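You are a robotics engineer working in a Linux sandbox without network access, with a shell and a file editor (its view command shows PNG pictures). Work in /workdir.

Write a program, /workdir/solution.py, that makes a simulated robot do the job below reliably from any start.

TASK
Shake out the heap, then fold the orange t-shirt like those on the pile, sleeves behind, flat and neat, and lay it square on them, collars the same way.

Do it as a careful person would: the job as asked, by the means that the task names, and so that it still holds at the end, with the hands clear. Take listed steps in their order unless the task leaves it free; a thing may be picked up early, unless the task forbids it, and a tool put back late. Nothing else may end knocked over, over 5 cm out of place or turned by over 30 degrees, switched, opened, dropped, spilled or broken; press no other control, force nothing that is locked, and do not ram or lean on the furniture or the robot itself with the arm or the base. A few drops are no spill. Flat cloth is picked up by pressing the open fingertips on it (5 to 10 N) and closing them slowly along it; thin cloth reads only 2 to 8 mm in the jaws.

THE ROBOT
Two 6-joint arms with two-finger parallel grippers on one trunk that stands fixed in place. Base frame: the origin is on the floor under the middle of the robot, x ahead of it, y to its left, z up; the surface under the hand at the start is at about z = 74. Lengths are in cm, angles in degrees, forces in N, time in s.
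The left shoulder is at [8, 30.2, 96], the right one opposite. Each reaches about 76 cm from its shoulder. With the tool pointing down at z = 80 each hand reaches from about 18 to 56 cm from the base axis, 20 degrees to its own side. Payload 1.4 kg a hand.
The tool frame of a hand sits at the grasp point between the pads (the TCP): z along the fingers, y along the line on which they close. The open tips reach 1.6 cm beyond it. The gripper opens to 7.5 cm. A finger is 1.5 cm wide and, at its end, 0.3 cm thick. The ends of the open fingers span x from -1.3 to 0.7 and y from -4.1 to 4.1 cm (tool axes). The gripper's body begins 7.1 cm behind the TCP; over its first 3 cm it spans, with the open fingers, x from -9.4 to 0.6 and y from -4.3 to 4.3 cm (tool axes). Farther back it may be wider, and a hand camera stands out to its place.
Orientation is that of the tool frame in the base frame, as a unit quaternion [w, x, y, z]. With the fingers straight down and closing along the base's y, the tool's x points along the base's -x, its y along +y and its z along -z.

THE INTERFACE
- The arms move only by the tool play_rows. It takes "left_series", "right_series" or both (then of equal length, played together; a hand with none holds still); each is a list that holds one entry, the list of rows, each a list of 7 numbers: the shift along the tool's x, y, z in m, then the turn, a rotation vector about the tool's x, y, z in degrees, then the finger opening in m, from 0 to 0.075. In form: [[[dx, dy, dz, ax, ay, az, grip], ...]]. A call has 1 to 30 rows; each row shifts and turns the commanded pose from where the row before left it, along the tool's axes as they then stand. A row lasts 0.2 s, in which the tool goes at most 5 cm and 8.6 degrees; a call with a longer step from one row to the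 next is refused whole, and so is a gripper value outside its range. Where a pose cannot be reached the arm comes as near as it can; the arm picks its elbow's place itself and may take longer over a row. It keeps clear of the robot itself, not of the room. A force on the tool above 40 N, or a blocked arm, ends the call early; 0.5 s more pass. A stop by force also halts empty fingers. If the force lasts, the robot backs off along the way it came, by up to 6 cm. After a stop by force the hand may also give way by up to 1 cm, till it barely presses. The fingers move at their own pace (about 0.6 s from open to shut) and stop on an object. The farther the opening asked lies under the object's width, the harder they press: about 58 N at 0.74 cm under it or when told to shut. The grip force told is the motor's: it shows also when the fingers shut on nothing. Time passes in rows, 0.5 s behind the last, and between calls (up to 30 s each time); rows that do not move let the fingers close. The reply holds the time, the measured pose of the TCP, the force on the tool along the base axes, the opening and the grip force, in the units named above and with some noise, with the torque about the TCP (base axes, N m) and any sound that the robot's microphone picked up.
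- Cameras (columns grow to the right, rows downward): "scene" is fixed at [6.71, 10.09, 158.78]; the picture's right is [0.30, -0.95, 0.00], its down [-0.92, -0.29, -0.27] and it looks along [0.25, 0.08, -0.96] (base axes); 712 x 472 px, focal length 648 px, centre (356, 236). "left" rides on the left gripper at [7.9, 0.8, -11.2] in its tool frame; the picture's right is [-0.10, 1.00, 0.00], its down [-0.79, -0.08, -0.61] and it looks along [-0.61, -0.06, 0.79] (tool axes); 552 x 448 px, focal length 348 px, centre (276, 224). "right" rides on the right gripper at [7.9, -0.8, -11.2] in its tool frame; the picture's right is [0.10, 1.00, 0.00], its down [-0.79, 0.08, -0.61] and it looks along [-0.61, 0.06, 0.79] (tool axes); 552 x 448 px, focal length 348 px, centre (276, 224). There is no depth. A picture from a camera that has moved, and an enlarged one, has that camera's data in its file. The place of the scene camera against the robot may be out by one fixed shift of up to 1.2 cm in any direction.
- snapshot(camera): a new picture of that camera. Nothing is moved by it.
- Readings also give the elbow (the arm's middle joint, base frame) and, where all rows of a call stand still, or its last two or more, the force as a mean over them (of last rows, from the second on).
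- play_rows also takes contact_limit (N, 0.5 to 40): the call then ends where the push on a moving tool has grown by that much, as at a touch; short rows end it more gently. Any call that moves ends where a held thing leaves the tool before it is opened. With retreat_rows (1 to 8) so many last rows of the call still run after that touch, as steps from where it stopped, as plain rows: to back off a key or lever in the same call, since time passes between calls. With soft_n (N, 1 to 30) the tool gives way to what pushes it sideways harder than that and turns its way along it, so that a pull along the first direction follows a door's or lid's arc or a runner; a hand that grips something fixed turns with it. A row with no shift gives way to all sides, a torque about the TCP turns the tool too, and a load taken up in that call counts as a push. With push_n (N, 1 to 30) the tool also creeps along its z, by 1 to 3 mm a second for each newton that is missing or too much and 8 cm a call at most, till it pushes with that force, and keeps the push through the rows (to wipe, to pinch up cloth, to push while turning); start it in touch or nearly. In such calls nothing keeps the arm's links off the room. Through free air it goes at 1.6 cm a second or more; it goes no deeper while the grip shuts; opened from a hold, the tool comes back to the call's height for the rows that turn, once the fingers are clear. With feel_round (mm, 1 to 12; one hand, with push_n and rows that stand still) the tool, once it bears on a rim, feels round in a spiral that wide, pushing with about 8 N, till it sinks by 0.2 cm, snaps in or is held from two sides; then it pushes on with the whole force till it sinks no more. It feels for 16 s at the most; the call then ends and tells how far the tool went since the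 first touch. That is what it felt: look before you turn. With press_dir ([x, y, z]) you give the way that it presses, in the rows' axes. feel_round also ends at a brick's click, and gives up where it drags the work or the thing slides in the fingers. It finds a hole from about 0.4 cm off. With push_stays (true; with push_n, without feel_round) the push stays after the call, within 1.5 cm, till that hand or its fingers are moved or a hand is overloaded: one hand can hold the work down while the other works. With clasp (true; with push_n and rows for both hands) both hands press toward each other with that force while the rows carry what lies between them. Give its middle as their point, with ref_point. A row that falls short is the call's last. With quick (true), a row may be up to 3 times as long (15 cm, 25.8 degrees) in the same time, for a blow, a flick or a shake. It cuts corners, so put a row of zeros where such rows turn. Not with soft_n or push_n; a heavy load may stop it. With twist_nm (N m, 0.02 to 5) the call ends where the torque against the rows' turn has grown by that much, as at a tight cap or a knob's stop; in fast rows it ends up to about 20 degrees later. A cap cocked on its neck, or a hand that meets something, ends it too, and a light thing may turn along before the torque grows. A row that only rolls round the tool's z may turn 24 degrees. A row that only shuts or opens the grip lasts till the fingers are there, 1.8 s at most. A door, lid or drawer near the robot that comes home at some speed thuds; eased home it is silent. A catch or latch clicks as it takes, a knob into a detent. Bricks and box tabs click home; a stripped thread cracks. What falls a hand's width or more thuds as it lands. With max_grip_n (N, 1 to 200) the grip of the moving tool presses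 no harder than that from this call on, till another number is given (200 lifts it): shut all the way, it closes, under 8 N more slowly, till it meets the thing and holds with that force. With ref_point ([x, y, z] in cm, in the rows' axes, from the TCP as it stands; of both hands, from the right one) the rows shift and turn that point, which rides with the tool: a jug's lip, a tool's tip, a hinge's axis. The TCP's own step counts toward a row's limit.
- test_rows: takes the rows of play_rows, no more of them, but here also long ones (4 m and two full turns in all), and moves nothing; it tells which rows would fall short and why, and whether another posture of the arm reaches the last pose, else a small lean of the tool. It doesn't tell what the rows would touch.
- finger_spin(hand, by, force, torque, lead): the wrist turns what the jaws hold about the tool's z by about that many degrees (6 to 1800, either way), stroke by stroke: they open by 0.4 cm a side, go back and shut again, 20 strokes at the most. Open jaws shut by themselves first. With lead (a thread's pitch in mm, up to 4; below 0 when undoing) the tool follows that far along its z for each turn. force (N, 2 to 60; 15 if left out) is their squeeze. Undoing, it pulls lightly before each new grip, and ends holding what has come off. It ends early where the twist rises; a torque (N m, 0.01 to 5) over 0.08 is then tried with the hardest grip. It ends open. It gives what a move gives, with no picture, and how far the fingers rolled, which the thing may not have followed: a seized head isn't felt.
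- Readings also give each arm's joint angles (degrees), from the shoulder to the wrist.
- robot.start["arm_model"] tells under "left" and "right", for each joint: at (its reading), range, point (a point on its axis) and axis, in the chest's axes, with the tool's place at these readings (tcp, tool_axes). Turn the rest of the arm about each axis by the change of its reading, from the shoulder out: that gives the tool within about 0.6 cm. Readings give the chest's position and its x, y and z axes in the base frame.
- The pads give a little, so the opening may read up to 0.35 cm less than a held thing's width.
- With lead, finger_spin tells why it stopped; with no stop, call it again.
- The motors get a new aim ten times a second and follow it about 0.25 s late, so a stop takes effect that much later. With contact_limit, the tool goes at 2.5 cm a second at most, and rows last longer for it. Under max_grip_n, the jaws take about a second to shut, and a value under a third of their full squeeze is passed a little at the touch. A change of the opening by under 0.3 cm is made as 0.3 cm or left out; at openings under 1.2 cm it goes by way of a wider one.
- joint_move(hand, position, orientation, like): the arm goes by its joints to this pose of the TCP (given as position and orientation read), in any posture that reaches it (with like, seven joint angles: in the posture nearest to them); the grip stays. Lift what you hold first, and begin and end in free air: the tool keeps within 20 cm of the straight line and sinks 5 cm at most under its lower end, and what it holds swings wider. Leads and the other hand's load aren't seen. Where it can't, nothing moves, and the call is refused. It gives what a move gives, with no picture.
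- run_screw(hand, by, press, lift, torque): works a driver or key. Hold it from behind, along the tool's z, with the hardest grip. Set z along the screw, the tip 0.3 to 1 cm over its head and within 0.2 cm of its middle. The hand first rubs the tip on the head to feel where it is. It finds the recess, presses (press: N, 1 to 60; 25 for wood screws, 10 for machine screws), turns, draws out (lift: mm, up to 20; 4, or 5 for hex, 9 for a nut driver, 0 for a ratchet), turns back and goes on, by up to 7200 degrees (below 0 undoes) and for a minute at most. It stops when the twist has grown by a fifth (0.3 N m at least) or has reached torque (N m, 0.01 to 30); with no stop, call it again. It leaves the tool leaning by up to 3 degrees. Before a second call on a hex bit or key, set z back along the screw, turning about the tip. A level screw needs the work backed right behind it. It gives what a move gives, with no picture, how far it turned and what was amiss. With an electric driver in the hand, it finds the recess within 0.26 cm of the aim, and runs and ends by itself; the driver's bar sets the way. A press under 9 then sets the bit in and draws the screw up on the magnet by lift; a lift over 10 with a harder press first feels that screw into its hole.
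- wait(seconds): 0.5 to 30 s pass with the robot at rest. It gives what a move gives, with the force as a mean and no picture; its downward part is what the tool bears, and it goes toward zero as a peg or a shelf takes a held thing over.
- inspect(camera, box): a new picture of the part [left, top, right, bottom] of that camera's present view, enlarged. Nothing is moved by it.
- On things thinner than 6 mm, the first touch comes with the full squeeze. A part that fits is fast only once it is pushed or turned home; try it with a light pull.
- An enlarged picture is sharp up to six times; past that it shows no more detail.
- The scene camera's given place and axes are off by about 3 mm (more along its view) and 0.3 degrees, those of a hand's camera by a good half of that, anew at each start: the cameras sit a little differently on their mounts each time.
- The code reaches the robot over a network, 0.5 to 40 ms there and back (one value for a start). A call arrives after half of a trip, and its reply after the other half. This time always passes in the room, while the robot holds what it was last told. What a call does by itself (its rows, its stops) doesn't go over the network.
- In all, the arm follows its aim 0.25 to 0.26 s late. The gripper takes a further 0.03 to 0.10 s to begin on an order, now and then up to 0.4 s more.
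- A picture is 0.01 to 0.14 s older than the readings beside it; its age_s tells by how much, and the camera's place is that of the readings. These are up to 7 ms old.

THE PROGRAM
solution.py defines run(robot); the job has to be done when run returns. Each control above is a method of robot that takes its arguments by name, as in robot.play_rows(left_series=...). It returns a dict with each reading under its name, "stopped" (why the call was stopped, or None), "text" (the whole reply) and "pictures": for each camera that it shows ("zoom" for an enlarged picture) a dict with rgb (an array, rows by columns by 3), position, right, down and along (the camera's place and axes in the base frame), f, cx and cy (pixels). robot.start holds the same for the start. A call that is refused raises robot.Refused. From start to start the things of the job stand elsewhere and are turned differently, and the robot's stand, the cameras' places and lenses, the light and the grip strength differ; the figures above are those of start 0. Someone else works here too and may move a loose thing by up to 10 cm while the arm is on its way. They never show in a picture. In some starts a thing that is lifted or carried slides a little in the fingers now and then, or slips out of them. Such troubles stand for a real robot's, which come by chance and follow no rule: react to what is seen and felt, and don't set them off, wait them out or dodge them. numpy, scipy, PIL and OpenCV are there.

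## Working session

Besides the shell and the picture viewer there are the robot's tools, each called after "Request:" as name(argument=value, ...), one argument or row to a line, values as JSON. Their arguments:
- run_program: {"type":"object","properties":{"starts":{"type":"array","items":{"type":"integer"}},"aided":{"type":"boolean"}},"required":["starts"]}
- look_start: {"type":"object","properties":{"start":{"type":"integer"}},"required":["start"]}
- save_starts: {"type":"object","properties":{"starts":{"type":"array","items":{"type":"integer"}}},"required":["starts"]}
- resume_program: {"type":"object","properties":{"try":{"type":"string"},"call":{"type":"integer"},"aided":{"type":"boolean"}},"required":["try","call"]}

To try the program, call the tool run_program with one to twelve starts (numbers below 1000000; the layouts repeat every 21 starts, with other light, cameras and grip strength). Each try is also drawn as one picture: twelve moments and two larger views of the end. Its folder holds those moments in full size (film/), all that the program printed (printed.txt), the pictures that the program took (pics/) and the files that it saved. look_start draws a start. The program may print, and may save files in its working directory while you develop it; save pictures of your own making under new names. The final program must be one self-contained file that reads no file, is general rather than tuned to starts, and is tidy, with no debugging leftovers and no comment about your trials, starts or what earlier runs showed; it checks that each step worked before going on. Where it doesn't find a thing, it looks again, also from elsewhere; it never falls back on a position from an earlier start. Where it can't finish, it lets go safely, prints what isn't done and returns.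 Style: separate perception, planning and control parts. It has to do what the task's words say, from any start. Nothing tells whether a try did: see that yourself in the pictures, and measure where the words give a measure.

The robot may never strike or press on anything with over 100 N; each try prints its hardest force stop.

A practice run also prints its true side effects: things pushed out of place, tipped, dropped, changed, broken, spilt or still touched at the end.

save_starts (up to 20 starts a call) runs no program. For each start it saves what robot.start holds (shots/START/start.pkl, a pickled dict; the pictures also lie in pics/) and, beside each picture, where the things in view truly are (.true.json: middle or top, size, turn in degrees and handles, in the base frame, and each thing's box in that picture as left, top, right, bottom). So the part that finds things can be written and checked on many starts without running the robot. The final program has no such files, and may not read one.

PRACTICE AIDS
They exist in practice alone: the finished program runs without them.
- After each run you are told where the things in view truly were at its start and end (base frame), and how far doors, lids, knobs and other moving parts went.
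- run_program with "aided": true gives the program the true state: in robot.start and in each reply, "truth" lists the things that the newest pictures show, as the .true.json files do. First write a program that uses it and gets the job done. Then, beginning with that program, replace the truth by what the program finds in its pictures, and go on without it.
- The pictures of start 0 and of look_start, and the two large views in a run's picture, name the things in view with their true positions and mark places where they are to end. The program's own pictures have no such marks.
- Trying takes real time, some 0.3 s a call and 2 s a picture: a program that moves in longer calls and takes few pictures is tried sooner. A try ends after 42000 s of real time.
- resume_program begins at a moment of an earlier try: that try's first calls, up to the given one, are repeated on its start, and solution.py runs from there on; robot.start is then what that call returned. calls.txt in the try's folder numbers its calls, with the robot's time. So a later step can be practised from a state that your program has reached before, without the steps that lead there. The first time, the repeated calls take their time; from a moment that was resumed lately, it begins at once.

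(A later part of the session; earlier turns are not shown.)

```bash
cd /workdir; cat src/c_perception.py; cat src/c_shirt.py
```

```text
# ------------------------------------------------------------------ perception

CELL = 0.25
GRID = np.stack(np.meshgrid(np.arange(0, 105, CELL), np.arange(-100, 70, CELL), indexing="ij"), -1)
WORK_AREA = np.stack(np.mgrid[27:80, -55:48], -1).astype(float)
USUAL_WOOD = vec(0.26, 0.42)
ORANGE_WEIGHTS = [(30.0, 58.5, -3.0), (-15.0, 24.0, 39.5), (-0.7, -9.1, 0.6)]  # at dark, middling and bright green values
FINGER_OUTLINE = np.array([[0.9, -0.2, 2.1], [0.9, 0.7, 2.1], [-1.4, -0.2, 2.1], [-1.4, 0.7, 2.1],
                           [0.9, -0.2, -7.5], [0.9, 3.0, -7.5], [0.9, 2.9, -4.0], [-3.0, 2.9, -4.0]])
PALM_OUTLINE = np.array([[x, y, z] for x in (-6.0, 1.2) for y in (-5.3, 5.3) for z in (-6.9, -10.0)])


def blur(image, sigma):
    return cv2.GaussianBlur(image.astype(np.float32), (0, 0), sigma)


def ramp(value, low, high):
    return np.clip((value - low) / (high - low), 0, 1)


def disc(radius):
    size = 2 * int(round(radius / CELL)) + 1
    return cv2.getStructuringElement(cv2.MORPH_ELLIPSE, (size, size))


def glare(rays):
    """How much a ray's slant toward the light behind the table may wash colours out (0 to 1)."""
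    return ramp(rays[..., 0] / np.maximum(-rays[..., 2], 1e-6), 0.3, 0.75)


class View:
    """One picture with its camera, and for each pixel how much it looks like cloth, wood or neither."""

    def __init__(self, picture, hand=None, wood_colour=None):
        self.origin = vec(*picture["position"])
        self.axes = np.array([picture["right"], picture["down"], picture["along"]], float)
        self.focal, self.centre = picture["f"], vec(picture["cx"], picture["cy"]) - 0.5
        self.hand = hand
        self.rgb = blur(np.asarray(picture["rgb"]), 0.9)
        self.free = np.ones(self.rgb.shape[:2], np.float32)
        if hand is not None:
            self._hide_gripper(*hand)
        red, green, blue = np.moveaxis(np.log(self.rgb + 14), -1, 0)
        self.shade, self.tint = green, np.stack([red - green, green - blue], -1)
        self.wood_colour = self._find_wood_colour() if wood_colour is None else wood_colour
        self._classify(USUAL_WOOD if self.wood_colour is None else self.wood_colour)

    def _hide_gripper(self, point, frame, gap):
        fingers = [(FINGER_OUTLINE + vec(0, gap / 2, 0)) * vec(1, sign, 1) for sign in (1, -1)]
        for outline in fingers + [PALM_OUTLINE]:
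            pixels = np.clip(self.project(in_tool(point, frame, outline)), -2e4, 2e4)
            cv2.fillConvexPoly(self.free, cv2.convexHull(pixels.astype(np.int32)), 0)

    def _find_wood_colour(self):
        """The table's tint under this camera's cast: the least red of the warm colours in the work area."""
        points = at_height(WORK_AREA, TABLE)
        rgb, tint = self.sample(self.rgb, points), self.sample(self.tint, points)
        tint = tint[(self.sample(self.free, points) > 0.9) & (self.steepness(points) > 0.6) & (rgb[..., 0] < 235)
                    & (rgb[..., 1] > 50) & (tint[..., 0] > 0.11) & (tint[..., 1] > 0.22)]
        if len(tint) < 200:
            return None
        return np.median(tint[tint[:, 0] < np.percentile(tint[:, 0], 20) + 0.1], 0)

    def _classify(self, wood_colour):
        """In the shade cloth is redder than wood; in bright light, where the red burns out, it is the yellower of the two."""
        red, green = self.rgb[..., 0], self.rgb[..., 1]
        reddish, yellowish = np.moveaxis(self.tint - wood_colour.astype(np.float32), -1, 0)
        self.burnt = ramp(red, 225, 248)
        warm = ramp(np.minimum(reddish + 0.3 * self.burnt + 0.14, yellowish + 0.24), -0.03, 0.03)
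        legible = self.free * ramp(red, 25, 45) * ramp(green, 240, 195)
        by_red, by_yellow, bias = (np.float32(np.interp(green, (40, 140, 200), weights)) for weights in ORANGE_WEIGHTS)
        orange = by_red * reddish + by_yellow * yellowish + bias + 8 * float((wood_colour - USUAL_WOOD).sum())
        bright = ramp(green, 135, 175)
        usual = np.median(np.append(orange[(orange > 2) & (legible * warm > 0.5) & (bright < 0.5)], np.full(2000, 5)))
        orange = ramp(orange - (1 - bright) * np.clip(0.5 * usual - 3, -0.6, 2) - (1 + 6 * bright) * self._grain(legible * warm), -1.5, 1.5)
        self.cloth, self.wood, self.grey = legible * warm * orange, legible * warm * (1 - orange), legible * (1 - warm)

    def _grain(self, warm):
        """For each pixel whether stripes run along the table's length round it: above 0 on wood, below 0 on smooth cloth."""
        points, cell = at_height(GRID[::2, ::2], TABLE), 2 * CELL
        weight = (self.sample(warm, points) > 0.3) * (self.steepness(points) > 0.45)
        blue = self.sample(np.log(blur(self.rgb[..., 2], 1.0) + 14), points)

        def mean(values, radius):
            return blur(values * weight, radius / cell) / (blur(weight, radius / cell) + 1e-4)

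        across, along = np.square(np.gradient(mean(blue, 0.5) - mean(blue, 1.3)))
        grain = np.maximum(mean((across - along) / np.maximum(across + along, 0.012 ** 2) - 0.35, 2.5), -0.35)
        corners = np.float32([[0, 0], [1, 0], [1, 1], [0, 1]]) * 40 + (160, 120)
        local = (points[corners[:, 1].astype(int), corners[:, 0].astype(int)] - self.origin) @ self.axes.T
        mapping = cv2.getPerspectiveTransform(np.float32(corners), np.float32(self.centre + self.focal * local[:, :2] / local[:, 2:]))
        return cv2.warpPerspective(np.float32(grain), mapping, self.free.shape[::-1])

    def burnt_box(self):
        """The part of the picture in which the work area is overexposed, if there is much of it."""
        points = at_height(WORK_AREA, TABLE)
        burnt = (self.sample(self.free * (self.rgb[..., 1] > 190) * self.burnt, points) > 0.5) & (self.steepness(points) > 0.65)
        if burnt.sum() < 250:
            return None
        low, high = np.percentile(self.project(points[burnt]), [1, 99], axis=0)
        size = vec(*self.free.shape[::-1])
        half = np.maximum((high - low) / 2 + 10, size / 6)
        return [int(edge) for edge in np.clip([(low + high) / 2 - half, (low + high) / 2 + half], 0, size).ravel()]

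    def moved(self, spin, shift):
        """This hand's view, had the hand been turned about its TCP and shifted that much."""
        view, spin = copy(self), Rotation.from_rotvec(spin, degrees=True).as_matrix()
        view.axes, view.origin = self.axes @ spin.T, self.hand[0] + at_height(shift, 0) + spin @ (self.origin - self.hand[0])
        return view

    def project(self, points):
        local = (points - self.origin) @ self.axes.T
        return self.centre + self.focal * local[..., :2] / np.maximum(local[..., 2:], 0.1)

    def sample(self, image, points):
        """The image's values at a 2-D array of points; 0 outside the picture."""
        pixels = self.project(points).astype(np.float32)
        return cv2.remap(image.astype(np.float32, copy=False), pixels, None, cv2.INTER_LINEAR)

    def through(self, points, height):
        """Where the rays to these points cross another height."""
        rays = points - self.origin
        return self.origin + rays * ((height - self.origin[2]) / rays[..., 2:])

    def steepness(self, points):
        return -unit(points - self.origin)[..., 2]

    def evidence(self, points):
        """Cloth, wood and grey at a 2-D array of points, each weighted by how far this view can be trusted there."""
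        trust = ramp(self.steepness(points), 0.5, 0.75) * (1.0 if self.hand is None else 0.4)
        pale = trust * (1 - 0.8 * glare(points - self.origin))
        return np.array([trust * self.sample(self.cloth, points), pale * self.sample(self.wood, points),
                         pale * self.sample(self.grey, points)])

    def off_pile(self, points, pile, size, low, high):
        """How far the rays to these points pass by a block on the pile's place."""
        return np.min([pile.outside(self.through(points, height), size) for height in np.linspace(low, high, 3)], 0)


def hand_error(view, references, centre, reach):
    """The turn and the shift of a hand that make its view of the cloth's edges round a spot agree with other views."""
    cell = 0.3 + reach / 100
    steps = np.arange(-reach, reach, cell)
    points = at_height(centre + np.stack(np.meshgrid(steps, steps, indexing="ij"), -1), TABLE + 0.4)
    cloth, wood, _ = sum(reference.evidence(points) for reference in references)
    target, known = (cloth - wood) / (cloth + wood + 0.01), ramp(cloth + wood, 0.1, 0.3) * ramp(view.steepness(points), 0.4, 0.55)
    colours = np.dstack([view.cloth, view.wood])

    def misfit(p, softness):
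        cloth, wood = np.moveaxis(view.moved(p[:3], p[3:]).sample(colours, points), -1, 0)
        return np.append(blur(known * (cloth - wood - target * (cloth + wood)), softness / cell)[::2, ::2], p * (0.5, 0.5, 0.5, 1.1, 1.1))

    def slopes(p, softness):
        return np.stack([misfit(p + step, softness) - misfit(p - step, softness) for step in 0.15 * np.eye(5)], 1) / 0.3

    p = np.zeros(5)
    for softness in (1.8, 0.7):
        for _ in range(4):
            errors, slope = misfit(p, softness), slopes(p, softness)
            weights = np.append(1 / np.hypot(1, errors[:-5] / 0.4), np.ones(5))
            p = p - np.linalg.solve(slope.T * weights @ slope, slope.T * weights @ errors)
    return p[:3], p[3:]


def pile_misfit(samples, pile, softness):
    """How badly a pile at this place explains the sampled colours."""
    total = 0.0
    for view, points, cloth, wood, grey in samples:
        shirts = ramp(view.off_pile(points, pile, FOLDED_SIZE + 0.2, BOARD_TOP + 0.7, PILE_TOP - 0.6), softness, -softness)
        rim = ramp(view.off_pile(points, pile, BOARD_SIZE, TABLE, BOARD_TOP), softness, -softness) * (1 - shirts)
        total += shirts @ (wood - cloth) + rim @ (wood - 0.5 * grey)
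    return total


def cloth_vote(views, points):
    """From 1 where the views agree on cloth to -1 where they agree on wood; 0 where neither is seen."""
    cloth, wood, _ = sum(view.evidence(points) for view in views)
    return (cloth - wood) / (cloth + wood + 0.05)


def unseen(views, spots):
    """Which of these spots on the table show neither cloth nor wood."""
    return sum(view.evidence(at_height(spots, TABLE + 1)[None])[:2, 0].sum(0) for view in views) < 0.15


def pile_candidates(views, guess):
    """The best rough place for a rectangle of the pile's size: near the guess, or else anywhere, with the best one across it."""
    points = at_height(GRID[::4, ::4], PILE_TOP - 1)
    score = cloth_vote(views, points).astype(np.float32)
    near = norm(points[..., :2] - guess.origin) < 16 if guess else True
    offsets = np.stack(np.mgrid[-30:31, -30:31], -1)
    found = []
    for heading in guess.heading + np.arange(-36, 37, 6) if guess else range(-90, 90, 6):
        gap = Place(vec(0, 0), heading).outside(offsets, FOLDED_SIZE)
        match = near * cv2.filter2D(score, -1, (gap < -0.5) - 0.4 * ((gap > 1) & (gap < 5)), borderType=cv2.BORDER_CONSTANT)
        found.append((match.max(), Place(points.reshape(-1, 3)[match.argmax(), :2], heading)))
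    best = max(found, key=lambda item: item[0])[1]
    across = [item for item in found if abs(wrap(2 * (item[1].heading - best.heading))) > 130]
    return [best, guess or max(across, key=lambda item: item[0])[1]]


def fit_pile(views, pile):
    """Refine the pile's place."""
    for reach, softness, stride in ((8, 2.0, 4), (4.5, 0.5, 2)):
        points = at_height(GRID[::stride, ::stride], PILE_TOP - 2)
        points = points[np.abs(pile.outside(points, FOLDED_SIZE + 2)) < reach][None]
        samples = []
        for view in views:
            colours = view.evidence(points)[:, 0]
            seen = colours.sum(0) > 0.02
            samples.append((view, points[0, seen], *colours[:, seen]))
        simplex = softness * np.vstack([np.zeros(3), np.diag([1.0, 1.0, 3.0])])
        fit = minimize(lambda p: pile_misfit(samples, pile.moved(*p), softness) + 0.02 * p @ p, np.zeros(3),
                       method="Nelder-Mead", options={"initial_simplex": simplex, "xatol": 0.05, "fatol": 0.5})
        pile = pile.moved(*fit.x)
    return pile


def overhang(views, pile):
    """How far cloth sticks out beside the pile, in views that are taken from one place."""
    points = at_height(pile.origin + np.stack(np.mgrid[-28:28:0.5, -24:24:0.5], -1) @ pile.axes, PILE_TOP + 1)
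    cloth, wood, grey = sum(view.evidence(points) for view in views)
    labels, _ = ndimage.label(ndimage.binary_opening((cloth > wood + grey) & (cloth > 0.1), np.ones((3, 3))))
    attached = (labels > 0) & np.isin(labels, labels[pile.outside(points, FOLDED_SIZE) < -3])
    return views[0].off_pile(points, pile, FOLDED_SIZE, PILE_TOP - 2, PILE_TOP + 4)[attached].max(initial=0)


def lettering(views, pile):
    """How much the tint varies where the pile's print would be."""
    points = at_height([[pile.spot(u, v) for v in np.arange(-7, 7, 0.3)] for u in np.arange(-11, -4, 0.3)], PILE_TOP)
    spreads, weights = [], []
    for view in views:
        seen = view.sample(view.cloth + view.wood, points) > 0.5
        spreads.append(np.abs(np.diff(view.sample(view.tint[..., 0], points)[::3], axis=0))[seen[:-3:3] & seen[3::3]].sum())
        weights.append(seen.sum() / 3)
    return sum(spreads) / (sum(weights) + 1)


def find_pile(views, guess, search):
    """The pile's place, heading toward its collars, and how much of its rim was seen to fit (0 to 1)."""
    points = GRID[::2, ::2]
    fits = []
    for start in pile_candidates(views, guess) if search else [guess]:
        pile = fit_pile(views, start)
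        rim = at_height(points[np.abs(pile.outside(points, FOLDED_SIZE) + 2.5) < 1], PILE_TOP)
        round_it = at_height(points[np.abs(pile.outside(points, BOARD_SIZE) - 3) < 1], TABLE)
        fits.append(((cloth_vote(views, rim[None]) > 0).mean() * (cloth_vote(views, round_it[None]) < -0.2).mean() ** 0.5, pile))
    quality, pile = max(fits, key=lambda fit: fit[0])
    if guess is None:
        note("lettering", 100 * lettering(views, pile), 100 * lettering(views, pile.moved(angle=180)))
        pile = pile.moved(angle=180 * (lettering(views, pile.moved(angle=180)) > 1.5 * lettering(views, pile)))
    return Place(pile.origin, wrap(pile.heading)), quality
HALO = 0.3  # how far an outline lies outside the cloth's true edge
# The flat shirt's corners, as (distance from the hem, distance to the left of its middle).
HALF_SHIRT = np.array([(0, 0), (0, 23.2), (40, 23.2), (40.5, 26), (54, 33.5), (61.5, 22), (67, 8), (65.5, 0)], float)
SHIRT = np.vstack([HALF_SHIRT, HALF_SHIRT[-2::-1] * (1, -1)])
HEM_ENDS, SLEEVE_TIPS = ({side: HALF_SHIRT[corner] * (1, SIGN[side]) for side in SIDES} for corner in (1, 4))
LIKELY_HOLDS = np.array([*HEM_ENDS.values(), *SLEEVE_TIPS.values(), *SHIRT[6:9]])


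def near_edge(views):
    """How far ahead the table begins in front of the robot."""
    points = at_height(np.stack(np.mgrid[8:32:0.5, -8:44:2], -1), TABLE)
    cloth, wood, grey = sum(view.evidence(points) for view in views)
    return np.median(points[np.cumsum(cloth + wood - grey, 0).argmin(0), 0, 0])


def find_dot(views, near, height):
    """The middle of the pale disc that is printed on the shirt's chest, from the first view that shows it near this spot."""
    offsets = np.stack(np.mgrid[-32:33, -32:33], -1) * 0.5
    points, radius = at_height(near + offsets, height), norm(offsets[22:-22, 22:-22])
    core, whole, ring = (np.float32(part / part.sum()) for part in (radius < 2.4, radius < 3, (radius > 3.5) & (radius < 4.8)))
    for view in views:
        blue, cloth, free = (view.sample(image, points) for image in (np.log(view.rgb[..., 2] + 14), view.cloth, view.free))
        inside, round_it = (cv2.filter2D(blue * free, -1, part) / (cv2.filter2D(free, -1, part) + 1e-3) for part in (core, ring))
        score = ((inside - round_it) * (cv2.filter2D(cloth, -1, ring) > 0.4) * (cv2.filter2D(free, -1, core) > 0.6)
                 * (view.steepness(points) > 0.45) * (norm(offsets) < 11))
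        note("dot", score.max(), points.reshape(-1, 3)[score.argmax()])
        if score.max() > 0.55 and cv2.filter2D(free, -1, whole).flat[score.argmax()] > 0.88:
            return points[score > 0.85 * score.max()].mean(0)[:2]
    return None


def knit_heading(view, near, height):
    """The way in which the knit's ribs, and so the shirt's length, run round a place; None if they don't show."""
    offsets = np.stack(np.mgrid[-60:61, -60:61], -1) * 0.2
    points = at_height(near.origin + offsets, height)
    weight = (cv2.erode(view.sample(view.cloth, points), np.ones((5, 5))) > 0.6) * ramp(norm(offsets), 12, 6)
    shade = view.sample(view.shade, points)
    spectrum = np.abs(np.fft.fft2(np.clip(shade - blur(shade, 4), -0.04, 0.04) * weight, (1024, 1024)))
    headings = near.heading + np.arange(-25, 25.1, 0.5)
    waves = towards(headings + 90)[..., None] / np.arange(1.1, 1.45, 0.02) * 0.2 * 1024
    strength = spectrum[tuple(waves.round().astype(int))].max(1)
    note("knit", headings[strength.argmax()], strength.max() / (np.median(strength) + 1e-9))
    return headings[strength.argmax()] if strength.max() > 4 * np.median(strength) else None


def straight_line(along, across):
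    """Offset and slant of the line that most of these points follow, and how far they stray from it."""
    fit = least_squares(lambda p: across - p[0] - p[1] * along, (np.median(across), 0.0), loss="cauchy", f_scale=0.5)
    return fit.x[0], np.degrees(np.arctan(fit.x[1])), np.percentile(np.abs(fit.fun), 85)


class Outline:
    """The patch that the loose shirt covers, seen from above at some height."""

    def __init__(self, views, pile, height=TABLE + 0.6):
        points, self.views = at_height(GRID, height), views
        cloth, wood, grey = sum(view.evidence(points) * (view.off_pile(points, pile, FOLDED_SIZE + 2.5, BOARD_TOP, PILE_TOP) > 0)
                                for view in views)
        mask = np.uint8((cloth + wood > 0.15) & (blur(cloth - wood - 0.3 * grey, 0.3 / CELL) > 0))
        mask = cv2.morphologyEx(cv2.morphologyEx(mask, cv2.MORPH_OPEN, disc(0.75)), cv2.MORPH_CLOSE, disc(0.75))
        labels, count = ndimage.label(mask)
        sizes = np.bincount(labels[(GRID[..., 0] > 16) & (GRID[..., 0] < 75)], minlength=count + 1)[1:]
        if not count or sizes.max() * CELL ** 2 < 40:
            raise Trouble("the shirt is not in sight")
        mask = ndimage.binary_fill_holes(labels == sizes.argmax() + 1)
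        rim = tuple(max(cv2.findContours(np.uint8(mask), cv2.RETR_EXTERNAL, cv2.CHAIN_APPROX_NONE)[0], key=len)[:, 0].T[::-1])
        self.spots, self.rim, self.votes = GRID[mask], GRID[rim], (cloth - wood) / (cloth + wood + 0.1)
        self.by_table = cv2.dilate(np.uint8((wood > 0.15) & ~mask), disc(1.5))[rim] > 0

    def inward(self, spot, radius=6.0):
        """The direction in which the cloth lies from a spot on its rim."""
        return unit(self.spots[norm(self.spots - spot) < radius].mean(0) - spot)

    def tip(self, direction, near=None):
        """The point of the cloth that juts out farthest in a direction; with near, within a hand's breadth of that."""
        rim = self.rim if near is None else self.rim[norm(self.rim - near) < 9]
        if not len(rim):
            raise Trouble("a corner of the shirt is not where it was put")
        reach = rim @ direction
        front = rim[reach > reach.max() - 0.4]
        return front[norm(front - np.median(front, 0)).argmin()]

    def hem(self):
        """The two ends, left one first, of a straight edge of the hem's length that faces the robot, or None."""
        front = self.rim[self.rim[:, 0] < self.rim[:, 0].min() + 24]
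        best, least = None, 1.0
        for slant in range(-30, 31, 5):
            place = Place(vec(0, 0), slant)
            u, v = place.local(front).T
            near = u < u.min() + 9
            left, right = (front[near][(SIGN[side] * 0.8 * v - u)[near].argmax()] for side in SIDES)
            place, width = Place((left + right) / 2, bearing(left - right) - 90), norm(left - right)
            u, v = place.local(self.spots).T
            edge = np.array([u[np.abs(v - part * width) < 1].min(initial=9) for part in np.linspace(-0.45, 0.45, 15)])
            body = np.mean([np.ptp(v[np.abs(u - depth) < 0.5]) if (np.abs(u - depth) < 0.5).any() else 0 for depth in (5, 10)])
            misfit = max(abs(width - 44) / 7, np.abs(edge).max() / 4.5, abs(body - width) / 8, abs(place.heading) / 25)
            if misfit < least:
                best, least = (left, right), misfit
        note("hem", best, least)
        return best

    def ends(self, place, lines):
        """Where the cloth begins and ends along a place's axis, on lines at these distances to its left."""
        u, v = place.local(self.spots).T
        strips = [u[np.abs(v - line) < 0.5] for line in lines]
        if not all(len(strip) for strip in strips):
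            raise Trouble("the shirt does not lie where it was put")
        return np.array([(strip.min() + HALO, strip.max() - HALO) for strip in strips]).T

    def sides(self, place, lines):
        """The cloth's right and left edges on lines across a place's axis."""
        return self.ends(place.moved(angle=90), -np.asarray(lines))

    def body(self, place):
        """For a shirt spread out from this place: its frame at the middle of the hem, and its width if it lies flat."""
        lines = np.arange(5.0, 33)
        for _ in range(2):
            right, left = self.sides(place, lines)
            offset, slant, _ = straight_line(lines, (left + right) / 2)
            place = place.moved(0, offset, slant)
        hem = self.ends(place, np.linspace(-18, 18, 13))[0]
        right, left = self.sides(place, lines)
        width = np.median((left - right)[-9:])
        note("body", place, width, np.percentile(left - right, 15), np.round(hem, 1), np.round(right[::3], 1), np.round(left[::3], 1))
        flat = -2.6 < width - HEM_WIDTH < 6 and np.percentile(left - right, 15) > HEM_WIDTH - 5 and np.ptp(np.sort(hem)[2:-2]) < 4.5
        return place.moved(np.median(hem), np.median((left + right)[-9:]) / 2), width if flat else None

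    def top_half(self, place):
        """For a shirt folded across: its frame, from the fold toward the collar, its length, and its right and left edges."""
        lines = np.linspace(-18, 18, 19)
        offset, slant, stray = straight_line(lines, self.ends(place, lines)[0])
        place = place.moved(offset, 0, -slant)
        right, left = np.median(self.sides(place, np.arange(2.0, 6)), 1)
        far = self.ends(place, lines)[1]
        note("top", place, stray, right, left, np.round(far, 1))
        return place, far[3:-3].max(), right, left


def shirt_rim(step):
    """Points all round the flat shirt, about this far apart."""
    return np.vstack([np.linspace(a, b, max(1, round(norm(b - a) / step)), endpoint=False) for a, b in zip(SHIRT, SHIRT[1:])])


def draped(points, left, right):
    """Where points of the shirt hang (up, left) from the middle between two that are held, and in which of the two layers."""
    along, offsets = unit(left - right), points - (left + right) / 2
    across, depth = (offsets * along).sum(-1), offsets[..., 1] * along[..., 0] - offsets[..., 0] * along[..., 1]
    beyond = np.maximum(np.abs(across) - norm(left - right) / 2, 0)
    return np.stack([-np.hypot(depth, 0.8 * beyond), across - 0.6 * np.sign(across) * beyond], -1), depth > 0


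class Drape:
    """Which two points of its rim the shirt hung from, doubled, before it was laid down with its ridge heading for top.

    The shirt's left is taken to be the side that the left hand holds.
    """

    def __init__(self, outline, top, span):
        cells = GRID[::4, ::4]
        votes = outline.votes[::4, ::4] * (np.abs(cells[..., 0] - 38.5) < 21)
        behind, holds = np.cumsum(votes[::-1], 0)[::-1], shirt_rim(4)
        left, right = holds[np.array(np.nonzero((holds[:, 1:] >= 0) & (np.abs(norm(holds[:, None] - holds) - span - 5) < 9)))]
        rims = np.round(draped(shirt_rim(0.7), left[:, None], right[:, None])[0]).astype(int)
        fronts = np.zeros((len(left), 101), int)
        np.minimum.at(fronts, (np.arange(len(left))[:, None], rims[..., 1] + 50), rims[..., 0])
        shifts = np.stack(np.mgrid[-14:13, -6:7:2], -1).reshape(-1, 2)
        x, y = np.round(top - cells[0, 0] + shifts).astype(int).T[..., None]
        covered = behind[np.clip(x + fronts[:, None], 0, len(behind) - 1), np.clip(y + np.arange(-50, 51), 0, behind.shape[1] - 1)]
        odd = 0.5 * (norm(left - right) - span - 3) ** 2 + 3 * sum(norm(hold[:, None] - LIKELY_HOLDS).min(1) for hold in (left, right))
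        score = covered.sum(-1) - odd[:, None] - shifts ** 2 @ (0.6, 1.0)
        best, shift = np.unravel_index(score.argmax(), score.shape)
        self.held, self.top = {LEFT: left[best], RIGHT: right[best]}, top + shifts[shift]
        self.by_shoulders = min(left[best, 0], right[best, 0]) > 36 and right[best, 1] < 0 < left[best, 1]
        note("drape", left[best], right[best], shifts[shift], self.by_shoulders)

    def spot(self, points):
        """Where these points of the shirt lie on the table."""
        return self.top + draped(points, *self.held.values())[0]

    def lies_free(self, point):
        """Whether a point of the shirt lies well clear of the other layer."""
        rim = shirt_rim(1)
        other = self.spot(rim[draped(rim, *self.held.values())[1] != draped(point, *self.held.values())[1]])
        return len(other) < 3 or cv2.pointPolygonTest(cv2.convexHull(np.float32(other)), self.spot(point).tolist(), True) < -3
```

```bash
cd /workdir; cat src/b_kinematics.py; cat src/d_planning.py
```

```text
# ------------------------------------------------------------------ kinematics

TIP = 1.6
JOINT_RANGE = np.array([[-148, 173], [-88, 118], [2, 175], [-88, 88], [2, 178], [-118, 118]], float)
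JOINT_GIVE = vec(0.72, 0.75, 0.7, 2.8, 4.5, 5.0)  # degrees per N m
JOINT_DRAG = vec(0.2, 1.0, 0.8, 0.7, 0.5, 0.5)  # degrees lost to friction
UPPER_ARM, FOREARM, WRIST_LINK = 26.4, np.hypot(24.5, 6.0), 7.4
FOREARM_BEND = np.degrees(np.arctan2(6.0, 24.5))
WRIST_TO_TCP = vec(4.4, 0.0, 16.63)
LEVEL_TOOL = np.array([[0, 0, 1], [0, 1, 0], [-1, 0, 0]], float)
# Balls (x, y, z, radius in the tool frame) that stand for the hand against fixed things and against the other arm.
HAND_HULL = np.array([[7.9, 0, -11.2, 3.2], [0, 3.8, 1, 1], [0, -3.8, 1, 1], [-1, 3.8, -7, 1.8], [-1, -3.8, -7, 1.8],
                      [-8, 3.5, -8, 1.8], [-8, -3.5, -8, 1.8], [-4.4, 0, -14, 3.8]])
HAND_BALLS = np.array([[9, 0, -12.5, 1], [0, 5, -0.8, 1], [0, -5, -0.8, 1], [-0.5, 5, -7.6, 1], [-0.5, -5, -7.6, 1],
                       [-9.7, 3.9, -6.1, 1.1], [-9.7, -3.9, -6.1, 1.1], [-4.4, 0, -11, 2], [-4.4, 0, -16, 3.4],
                       [3, 0, -11, 0.5]])
ARM_RADII = np.concatenate([HAND_BALLS[:, 3], [3.5, 6.2, 5, 4, 3.5, 5.1, 5, 5, 5, 5]])


def tool_frame(yaw, pitch, roll=0.0):
    """Tool axes as columns; a pitch of 90 points the fingers straight down."""
    return turn(2, yaw) @ turn(1, pitch) @ LEVEL_TOOL @ turn(2, roll)


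def yaw_of(frame):
    return bearing(frame[..., :2, 1]) - 90


def shoulder(side):
    return vec(6.0, 30.0 * SIGN[side], 96.0)


def heading_of(side, point):
    return bearing(np.asarray(point)[..., :2] - shoulder(side)[:2])


def radius_of(side, point):
    return norm(np.asarray(point)[..., :2] - shoulder(side)[:2])


def in_tool(point, frame, offsets):
    return point[..., None, :] + offsets @ np.swapaxes(frame, -1, -2)


def arm_chain(side, q):
    """Shoulder, elbow, wrist, hand and TCP positions and the tool frame for joint angles q."""
    s = -SIGN[side]
    yaw = turn(2, s * q[..., 0])
    root = shoulder(side) + yaw @ vec(2, 0, 0)
    elbow = root + yaw @ turn(1, q[..., 1]) @ vec(0, 0, UPPER_ARM)
    wrist = elbow + yaw @ turn(1, q[..., 1] + q[..., 2] - 90) @ vec(24.5, 0, 6)
    link = yaw @ turn(1, q[..., 1] + q[..., 2] + q[..., 3] - 90)
    hand = wrist + link @ vec(WRIST_LINK, 0, 0)
    frame = link @ turn(2, -s * (q[..., 4] - 90)) @ turn(0, s * q[..., 5]) @ LEVEL_TOOL
    return np.stack([root, elbow, wrist, hand, hand + frame @ WRIST_TO_TCP], -2), frame


def solve_arm(side, point, frame):
    """Joint angles for a tool pose, and how much farther the arm could stretch."""
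    s = -SIGN[side]
    hand = point - frame @ WRIST_TO_TCP - shoulder(side)
    yaw = bearing(hand)
    m = turn(2, -yaw) @ frame @ LEVEL_TOOL.T
    pitch = np.degrees(np.arctan2(-m[..., 2, 0], m[..., 0, 0]))
    swing = np.degrees(np.arcsin(np.clip(m[..., 1, 0], -1, 1)))
    m = turn(2, -swing) @ turn(1, -pitch) @ m
    roll = np.degrees(np.arctan2(m[..., 2, 1], m[..., 1, 1]))
    out = norm(hand[..., :2]) - 2 - WRIST_LINK * np.cos(np.radians(pitch))
    high = hand[..., 2] + WRIST_LINK * np.sin(np.radians(pitch))
    span = np.maximum(np.hypot(out, high), 1e-6)

    def corner(a, b, opposite):
        return np.degrees(np.arccos(np.clip((a ** 2 + b ** 2 - opposite ** 2) / (2 * a * b), -1, 1)))

    q2 = np.degrees(np.arctan2(out, high)) - corner(UPPER_ARM, span, FOREARM)
    q3 = 180 - corner(UPPER_ARM, FOREARM, span) + FOREARM_BEND
    q = np.stack([s * yaw, q2, q3, wrap(pitch - (q2 + q3 - 90)), 90 - s * swing, s * roll], -1)
    return q, UPPER_ARM + FOREARM - span


def plate_gap(point, frame):
    """Gap between the hand and the plate that carries the arms."""
    beyond = np.abs(in_tool(point, frame, HAND_HULL[:, :3]) - vec(0, 0, 80.5)) - vec(16.5, 45, 2.5)
    return (norm(np.maximum(beyond, 0)) + np.minimum(beyond.max(-1), 0) - HAND_HULL[:, 3]).min(-1)


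def margins(side, point, frame):
    """Room left at each joint limit and to the robot's own body and the table; negative where there is none."""
    q, slack = solve_arm(side, point, frame)
    hull, radius = in_tool(point, frame, HAND_HULL[:, :3]), HAND_HULL[:, 3]
    off = hull - shoulder(side)
    off[..., 2] = np.maximum(off[..., 2] - 2, 0)
    post = norm(off) - radius - 6.5
    chain, _ = arm_chain(side, q)
    root, bone = chain[..., :1, :], chain[..., 1:2, :] - chain[..., :1, :]
    along = np.clip(((hull - root) * bone).sum(-1, keepdims=True) / UPPER_ARM ** 2, 0, 1)
    upper = norm(hull - root - along * bone) - radius - 4.5
    table = (hull[..., 2] - radius - TABLE)[..., [0, 3, 4, 5, 6, 7]] + vec(0.8, 0, 0, 0, 0, 0)
    gaps = np.stack([slack - 0.2, plate_gap(point, frame), post.min(-1), upper.min(-1), table.min(-1) + 0.2], -1) - 0.5
    return np.concatenate([np.minimum(q - JOINT_RANGE[:, 0], JOINT_RANGE[:, 1] - q) - 4, 3 * gaps], -1)


def reachable(side, point, frame):
    return margins(side, point, frame).min(-1) > -0.5


def fit_frames(side, points, frames):
    """Turn each frame as little as it takes to make its point reachable."""
    nudges = np.stack([turn(axis, 1.0) for axis in range(3)])
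    for _ in range(30):
        now = margins(side, points, frames)
        short = np.maximum(-now, 0)
        if short.max() < 0.2:
            break
        slope = margins(side, points[:, None], nudges @ frames[:, None]) - now[:, None]
        slope = np.clip(slope, -4, 4) * (short > 0)[:, None]
        step = np.linalg.solve(slope @ np.swapaxes(slope, 1, 2) + 0.01 * np.eye(3), slope @ short[..., None])[..., 0]
        step *= np.minimum(1, 8 / np.maximum(norm(step), 1e-9))[:, None]
        frames = Rotation.from_rotvec(step, degrees=True).as_matrix() @ frames
    return frames


def fit_frame(side, point, frame):
    return fit_frames(side, np.asarray(point, float)[None], frame[None])[0]


def arm_balls(side, point, frame):
    q, _ = solve_arm(side, point, frame)
    chain, _ = arm_chain(side, q)
    root, elbow, wrist = (chain[..., k:k + 1, :] for k in range(3))
    link = turn(2, -SIGN[side] * q[..., 0]) @ turn(1, q[..., 1] + q[..., 2] + q[..., 3] - 90)
    part = np.linspace(0, 1, 5)[:, None]
    return np.concatenate([in_tool(point, frame, HAND_BALLS[:, :3]), wrist + (link @ vec(7.9, 0, 6.7))[..., None, :],
                           elbow + part * (wrist - elbow), root + part[:4] * (elbow - root)], -2)


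def clearance(left, right):
    """Gap between the two arms, each given as (TCP, frame)."""
    a, b = arm_balls(LEFT, *left), arm_balls(RIGHT, *right)
    return (norm(a[..., :, None, :] - b[..., None, :, :]) - ARM_RADII[:, None] - ARM_RADII).min((-1, -2))


def braced(side, point, frame, push):
    """The pose to command so that the soft arm rests at (point, frame) while its tool pushes with that force."""
    q, _ = solve_arm(side, point, frame)
    moved = arm_chain(side, q[..., None, :] + 0.01 * np.eye(6))[0][..., -1, :] - arm_chain(side, q)[0][..., -1:, :]
    torque = (moved @ push[..., None])[..., 0] / np.radians(1.0)
    chain, frame = arm_chain(side, q + JOINT_GIVE * torque + JOINT_DRAG * np.tanh(torque / 0.2))
    return chain[..., -1, :], frame
# ------------------------------------------------------------------ planning

OPEN = 0.075
PUSH_HEIGHT = TABLE + 0.2
SLIDING_RADIUS = 20.0
PINCH_REACH = 57.5
HAND_CAMERA = {side: (vec(7.9, 0.8 * sign, -11.2), np.array([[-0.1 * sign, 1, 0], [-0.79, -0.08 * sign, -0.61],
                                                             [-0.61, -0.06 * sign, 0.79]])) for side, sign in SIGN.items()}
SHUT_TIP = np.array([[x, y, TIP] for x in (0.7, -1.3) for y in (0.3, -0.3)])
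FINGER_FLANKS = np.array([[x, y, -3.0] for x in (0.7, -2.3) for y in (1.8, -1.8)])

Pinch = namedtuple("Pinch", "spot deeper closing slack yaw height", defaults=(90.0, None, TABLE))
Pinch.__doc__ = "Where to pinch, the shift for a second try, the line to close along and its leeway, and the tool's preferred yaw."


class Path:
    """A way for one hand, built piece by piece; the n-th pieces of two hands' paths are played together."""

    PARTS = np.linspace(0, 1, 17)[1:, None]

    def __init__(self, side, point, frame, grip):
        self.side = side
        self.points, self.frames, self.grips, self.rows = point[None], frame[None], vec(grip), vec(0)

    @property
    def end(self):
        return self.points[-1]

    def _extend(self, points, frames, grip, rows):
        count = len(self.PARTS)
        self.points, self.frames = np.concatenate([self.points, points]), np.concatenate([self.frames, frames])
        self.grips = np.append(self.grips, np.full(count, self.grips[-1] if grip is None else grip))
        self.rows = np.append(self.rows, np.full(count, rows / count))
        return self

    def line(self, point, frame=None, grip=None, rows=0, fit=True):
        """Go straight, in at least this many rows; with fit, the tool is turned where the arm's limits call for it."""
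        start, point = self.frames[-1], np.asarray(point, float)
        frame = start if frame is None else frame
        spin = Rotation.from_matrix(start.T @ (fit_frame(self.side, point, frame) if fit else frame)).as_rotvec()
        points = self.end + self.PARTS * (point - self.end)
        frames = start @ Rotation.from_rotvec(self.PARTS * spin).as_matrix()
        return self._extend(points, fit_frames(self.side, points, frames) if fit else frames, grip, rows)

    def swing(self, point, frame, grip=None):
        """Go by turning each joint evenly, no lower than the lower end."""
        first, _ = solve_arm(self.side, self.end, self.frames[-1])
        last, _ = solve_arm(self.side, point, fit_frame(self.side, point, frame))
        chain, frames = arm_chain(self.side, first + self.PARTS * (last - first))
        points = chain[:, -1] + (1 - self.PARTS) * (self.end - arm_chain(self.side, first)[0][-1])
        points[:, 2] = np.maximum(points[:, 2], min(self.end[2], point[2]))
        return self._extend(points, fit_frames(self.side, points, frames), grip, 0)

    def rise(self, height, fit=False):
        return self.line(self.end + max(0, height - self.end[2]) * UP, fit=fit)

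    def stay(self, rows, grip=None):
        """Hold still; while the fingers move the hand creeps up, as rows at rest would wait for them."""
        return self.line(self.end + (0 if grip is None else 0.15 * rows) * UP, None, grip, rows, False)


def sample_paths(paths, speed, turn_rate):
    """Cut paths into rows of at most this length and turn: for each hand a list of (point, frame, grip)."""
    effort = np.zeros(max(len(path.points) for path in paths))
    for path in paths:
        steps = np.max([norm(np.diff(path.points, axis=0)) / speed, path.rows[1:],
                        angle_between(path.frames[1:], path.frames[:-1]) / turn_rate], 0)
        effort[1:len(steps) + 1] = np.maximum(effort[1:len(steps) + 1], steps)
    clock = np.cumsum(effort + 1e-6)
    ticks = np.linspace(clock[0], clock[-1], max(1, int(np.ceil(clock[-1] - 0.02))) + 1)[1:]
    poses = {}
    for path in paths:
        index = np.minimum(np.interp(ticks, clock, np.arange(len(clock))), len(path.points) - 1)
        low = np.minimum(index.astype(int), len(path.points) - 2)
        part = (index - low)[:, None]
        spin = Rotation.from_matrix(np.swapaxes(path.frames[low], 1, 2) @ path.frames[low + 1]).as_rotvec()
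        poses[path.side] = list(zip(path.points[low] + part * (path.points[low + 1] - path.points[low]),
                                    path.frames[low] @ Rotation.from_rotvec(part * spin).as_matrix(),
                                    path.grips[np.round(index).astype(int)]))
    return poses


def leaning(side, point):
    """The most upright tool frame that reaches a point."""
    tilt = np.arange(-25, 125, 2.5)
    frames = tool_frame(heading_of(side, point), 90 - tilt)
    short = np.maximum(2 - margins(side, np.tile(point, (len(tilt), 1)), frames).min(-1), 0)
    return frames[(np.abs(tilt) + 30 * short).argmin()]


def parked(side):
    """A pose that leaves the scene camera's view of the table free."""
    point = at_height(shoulder(side)[:2] + 26 * towards(62 * SIGN[side]), 100)
    return point, leaning(side, point)


def way(side, *points):
    """Poses for one hand through these points, its tool as upright as it can be."""
    return {side: [(point, leaning(side, point)) for point in points]}


class Ridge(namedtuple("Ridge", "half twists", defaults=((0.0, 0.0),))):
    """The line of cloth between the hands: half its length, and each tool's yaw against the way that it faces."""

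    def wider(self, by):
        return self._replace(half=self.half + by / 2)

    def options(self, side, point, heading, tilt, before):
        """Poses at a point, tilted forward about this far, in which the hand is clear of the cloth that hangs from it."""
        forward, outward, twist = (grid.ravel() for grid in np.meshgrid(np.arange(-60, 131, 5), np.arange(-48, 49, 8), (-20, 0, 20)))
        frames = turn(1, -forward) @ turn(0, SIGN[side] * outward) @ tool_frame(self.twists[SIDES.index(side)] + twist, 90)
        hull = np.delete(HAND_HULL, (1, 2), 0)
        u, v, z = np.moveaxis(in_tool(np.zeros(3), frames, hull[:, :3]), -1, 0)
        fouling = 0.7 - (np.sqrt(u ** 2 + np.maximum(SIGN[side] * v, 0) ** 2 + np.maximum(z, 0) ** 2) - hull[:, 3]).min(-1)
        frames = turn(2, heading) @ frames
        points = point - TIP * (frames[:, :, 2] + UP)
        cost = (np.hypot(forward - tilt, outward) + 0.2 * np.maximum(outward - 8, 0) + 0.6 * np.abs(twist) + 10 * np.maximum(fouling, 0)
                + 30 * np.maximum(2 - margins(side, points, frames).min(-1), 0))
        if before:
            cost += 0.01 * angle_between(frames, before[-1][1]) ** 2
        best = cost.argsort()[:30]
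        return points[best], frames[best], cost[best]

    def way(self, place, steps):
        """Poses for both hands through steps (u, height[, forward tilt[, turn[, v]]]) along a place's axis."""
        poses = {side: [] for side in SIDES}
        for step in steps:
            u, height, tilt, angle, v = (*step, 0.0, 0.0, 0.0)[:5]
            line = place.moved(u, v, angle)
            chosen, _ = apart({side: self.options(side, at_height(line.spot(0, sign * self.half), height), line.heading, tilt, poses[side])
                               for side, sign in SIGN.items()})
            for side in SIDES:
                poses[side].append(chosen[side])
        return poses

    def within_reach(self, place, steps):
        """The first of these steps that both arms reach with ease, else the last."""
        return next((step for step in steps if all(margins(side, *poses[0]).min() > 1 for side, poses in self.way(place, [step]).items())),
                    steps[-1])


def apart(options, lifted=()):
    """The cheapest pair of the hands' (points, frames, costs) that keeps the arms apart, also with some hands lifted; and their gap."""
    (left, left_frames, left_cost), (right, right_frames, right_cost) = options[LEFT], options[RIGHT]
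    gap = np.min([clearance((left[:, None] + lift * (LEFT in lifted) * UP, left_frames[:, None]),
                            (right[None] + lift * (RIGHT in lifted) * UP, right_frames[None])) for lift in {0, 8 * bool(lifted)}], 0)
    cost = left_cost[:, None] + right_cost + 30 * np.maximum(0, 3.5 - gap)
    i, j = np.unravel_index(cost.argmin(), cost.shape)
    return {LEFT: (left[i], left_frames[i]), RIGHT: (right[j], right_frames[j])}, gap[i, j]


def viewpoint(side, spots, wanted, other):
    """The pose from which the hand's camera sees most of these spots, above all the wanted ones, steeply and without glare."""
    weights = 1 / len(spots) + 1.5 * wanted / (wanted.sum() + 2)
    radius, swing, height, tilt, twist = (grid.ravel() for grid in np.meshgrid(
        np.arange(22, 50, 5), np.arange(-45, 46, 11.25), (97, 103, 109), (-8, 0, 10, 20, 30), np.arange(-100, 101, 25)))
    heading = heading_of(side, np.average(spots, 0, weights)) + swing
    points = shoulder(side) * vec(1, 1, 0) + np.column_stack([(radius * towards(heading)).T, height])
    frames = turn(2, heading) @ turn(1, -tilt) @ tool_frame(twist, 90)
    good = reachable(side, points, frames)
    points, frames, twist = points[good], frames[good], twist[good]
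    mount, axes = HAND_CAMERA[side]
    rays = at_height(spots, TABLE + 2) - in_tool(points, frames, mount[None])
    right, down, along = np.moveaxis(rays @ frames @ axes.T, -1, 0)
    right, down = np.abs(right) / np.maximum(along, 0.1), down / np.maximum(along, 0.1)
    free = (right < 0.7) & (down > -0.56) & (down < 0.28) & (right > 0.08 + 0.6 * (down + 0.17))
    score = np.average(free * ramp(-unit(rays)[..., 2], 0.5, 0.8) * (1 - 0.6 * glare(rays)), 1, weights) - 0.0005 * np.abs(twist)
    best = score.argsort()[::-1][:200]
    poses = {side: (points[best], frames[best]), OTHER[side]: other[:2]}
    best = best[(clearance(poses[LEFT], poses[RIGHT]) > 5).argmax()]
    return points[best], frames[best]


def pressed(side, point, frame):
    """The pose to command for the fingertips to press on cloth; near the shoulder, friction adds more to the push."""
    return braced(side, point, frame, -np.interp(radius_of(side, point), (25, 40), (4.5, 7))[..., None] * UP)


def pinch_options(side, pinch, pile):
    """Poses with the open fingertips pressed down round the spot, and what each costs; the best come first."""
    heading = heading_of(side, pinch.spot)
    yaw, pitch = (grid.ravel() for grid in np.meshgrid(heading + np.arange(-115, 116, 10), np.arange(45, 121, 7.5)))
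    twist = np.abs(wrap(2 * (yaw - pinch.closing - 90)) / 2)
    frames = tool_frame(yaw, pitch)
    points = at_height(pinch.spot, pinch.height) - TIP * frames[:, :, 2]
    good = (reachable(side, points - UP, frames) & reachable(side, points + 5 * UP, frames) & (twist <= pinch.slack + 20)
            & (plate_gap(*pressed(side, points, frames)) > 0.9))
    hull, radius = in_tool(points, frames, HAND_HULL[:, :3]), HAND_HULL[:, 3]
    on_pile = np.clip(np.minimum(radius - pile.outside(hull, FOLDED_SIZE), radius + PILE_TOP - hull[..., 2]), 0, 4).max(-1)
    cost = (twist * min(1, 30 / pinch.slack) + 4 * np.maximum(twist - pinch.slack - 5, 0) + 0.6 * np.abs(pitch - 90)
            + 0.1 * np.abs(wrap(yaw - heading)) + 8 * on_pile)
    if pinch.yaw is not None:
        cost += np.maximum(0, np.abs(wrap(yaw - pinch.yaw)) - 20)
    best = [k for k in cost.argsort() if good[k]][:60]
    if not best or radius_of(side, pinch.spot) > PINCH_REACH + 3:
        raise Trouble("the cloth lies out of reach")
    return points[best], frames[best], cost[best]


def plan_pinches(pinches, resting, pile):
    """Poses for one or two pinches at once that keep the arms apart; a hand without one stays at its resting pose."""
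    options = {side: pinch_options(side, pinches[side], pile) if side in pinches
               else (resting[side][0][None], resting[side][1][None], vec(0)) for side in SIDES}
    chosen, gap = apart(options, pinches)
    if gap < 1:
        raise Trouble("the arms would meet")
    return {side: chosen[side] for side in pinches}


def next_sleeve(drape):
    """The hand that should now move on to the sleeve of its side, as the other has a good hold; None if neither should."""
    costs = {}
    for side, tip in SLEEVE_TIPS.items():
        kept = drape.held[OTHER[side]]
        cost = min(norm(kept - SLEEVE_TIPS[OTHER[side]]), *(15 + 0.2 * norm(kept - end) for end in HEM_ENDS.values()))
        if cost < 24 and norm(kept - tip) > 20 and drape.spot(tip)[0] < 56 and drape.lies_free(tip):
            costs[side] = cost
    return min(costs, key=costs.get, default=None)


def shift_for_pinch(side, spot, pile):
    """How far to the left a spot has to be moved to lie within the hand's reach and clear of the pile."""
    shifts = np.arange(-20.0, 13)
    spots = spot + shifts[:, None] * (0, 1)
    lack = np.maximum(radius_of(side, spots) - PINCH_REACH + 3.5, 7 - pile.outside(spots, BOARD_SIZE))
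    return shifts[(np.abs(shifts) + 5 * np.maximum(lack, 0)).argmin()]


def after_push(origin, heading, push):
    """Where pushes (place on the edge, inward normal and travel, in the pile's axes) take a pile that slides evenly."""
    spot, normal, travel = push[..., :2], push[..., 2:4], push[..., 4]
    lever = spot[..., 0] * normal[..., 1] - spot[..., 1] * normal[..., 0]
    shift = travel / (1 + (lever / SLIDING_RADIUS) ** 2)
    angle = np.degrees(shift * lever / SLIDING_RADIUS ** 2)
    return origin + (shift * np.sinc(angle / 360))[..., None] * turned(normal, heading + angle / 2), heading + angle


def push_cost(origin, heading, push, bench):
    """How awkward these pushes are for the right arm; while the shirt is on the bench, also those that will undo them."""
    cost = 3 + 0.08 * push[..., 4]
    for part in (0, 1):
        centre, angle = after_push(origin, heading, push * (1, 1, 1, 1, part))
        for back in (0, 1) if bench else (0,):
            normal = turned(push[..., 2:4], angle) * (1 - 2 * back)
            spot = centre + turned(push[..., :2] + back * BOARD_SIZE * push[..., 2:4], angle) - 4 * (part == back) * normal
            outward = (unit(spot - shoulder(RIGHT)[:2]) * normal).sum(-1)
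            radius = radius_of(RIGHT, spot)
            excess = np.max([radius - np.interp(outward, (-0.8, -0.1), (54, 58)), 19 - radius, 21 - spot[..., 0]], 0)
            if bench and not back:
                excess = np.maximum(excess, -2 * bench.moved(18).outside(spot, (46, 78)))
            cost = cost + 0.5 * np.maximum(excess, 0) ** 2
    return cost


def lay_strain(origin, heading, bench):
    """How far the arms would have to overreach to lay the shirt on a pile at these places, or it would shove the shirt."""
    def spot(u, v):
        return origin + turned(vec(u, v), heading)

    near_right = spot(-17, -14.3)
    shove = np.max([np.min(((33, 27) + bench.local(spot(u, BOARD_SIZE[1] / 2)) * (-1, 1)), -1) for u in range(-19, 20, 6)], 0)
    excess = np.stack([radius_of(LEFT, near_right) - np.interp(heading, (-35, -10), (61.5, 59.5)), 24 - near_right[..., 0],
                       radius_of(RIGHT, spot(7, 25)) - 72, radius_of(RIGHT, spot(-17, 18)) - 53, shove])
    return (np.maximum(excess, 0) ** 2).sum(0) / 3


def plan_push(pile, misfit, bench, stuck):
    """The first of up to three pushes, unlike those that got stuck, that lower the misfit most cheaply; None if none pays."""
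    pushes = np.array([[*((BOARD_SIZE / 2 - 4) * part * np.abs(normal[::-1]) - BOARD_SIZE / 2 * normal), *normal, travel]
                       for normal in np.array([(1, 0), (-1, 0), (0, 1), (0, -1)]) for part in np.linspace(-1, 1, 9)
                       for travel in (3.5, *range(5, 36, 2))])
    for push in stuck:
        pushes = pushes[norm(pushes[:, :2] - push[:2]) > 5]
    origin, heading, spent, first = pile.origin[None], vec(pile.heading), vec(0), None
    least, best = misfit(origin, heading)[0], None
    for _ in range(3):
        spent = (spent[:, None] + push_cost(origin[:, None], heading[:, None], pushes, bench)).ravel()
        origin, heading = after_push(origin[:, None], heading[:, None], pushes)
        origin, heading = origin.reshape(-1, 2), heading.ravel()
        first = np.arange(len(pushes)) if first is None else np.repeat(first, len(pushes))
        left_over = misfit(origin, heading)
        if (spent + left_over).min() < least:
            least, best = (spent + left_over).min(), pushes[first[(spent + left_over).argmin()]]
        keep = (spent + 0.5 * np.sqrt(left_over)).argsort()[:150]
        origin, heading, spent, first = origin[keep], heading[keep], spent[keep], first[keep]
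    return best


def push_poses(pile, push):
    """Steadily turning poses in which the shut fingertips lead along a push, low on the board's edge."""
    yaw, ahead, across = (grid.ravel() for grid in np.meshgrid(np.arange(-180, 180, 10), *[np.arange(-48, 49, 6)] * 2))
    frames = turn(1, ahead) @ turn(0, across) @ tool_frame(yaw, 90)
    lean = np.degrees(np.arccos(-frames[:, 2, 2]))
    corners, flanks = (in_tool(np.zeros(3), frames, outline) for outline in (SHUT_TIP, FINGER_FLANKS))
    total, steps = None, []
    for part in np.linspace(0, 1, 2 + int(push[4] / 4)):
        place = Place(*after_push(pile.origin, pile.heading, push * (1, 1, 1, 1, part)))
        inward = at_height(push[2:4] @ place.axes, 0)
        lead = np.exp(6 * corners @ inward)
        touch = (corners * lead[..., None]).sum(1) / lead.sum(1)[:, None]
        below = touch[:, 2] - corners[..., 2].min(1)
        points = at_height(place.spot(*push[:2]), PUSH_HEIGHT) - touch + below[:, None] * UP
        room = np.min([margins(RIGHT, points + 2 * inward, frames).min(-1),
                       *(margins(RIGHT, points - 4 * inward + lift * UP, frames)[:, :-1].min(-1) + 2 for lift in (-4, 5))], 0)
        cost = (0.1 * lean + 10 * below + 15 * np.maximum((flanks @ inward).max(-1) - touch @ inward + 0.6, 0)
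                + 6 * np.maximum(3 - room, 0))
        keep = cost.argsort()[:300]
        cost, before = cost[keep], None
        if steps:
            ways = total + 0.04 * angle_between(frames[keep][:, None], steps[-1][1]) ** 2
            cost, before = cost + ways.min(1), ways.argmin(1)
        total = cost
        steps.append((points[keep], frames[keep], inward, before))
    note("push cost", total.min() / len(steps))
    k, chosen = total.argmin(), []
    for points, frames, inward, before in steps[::-1]:
        chosen.insert(0, (points[k], frames[k], inward))
        k = before[k] if before is not None else k
    return chosen
```

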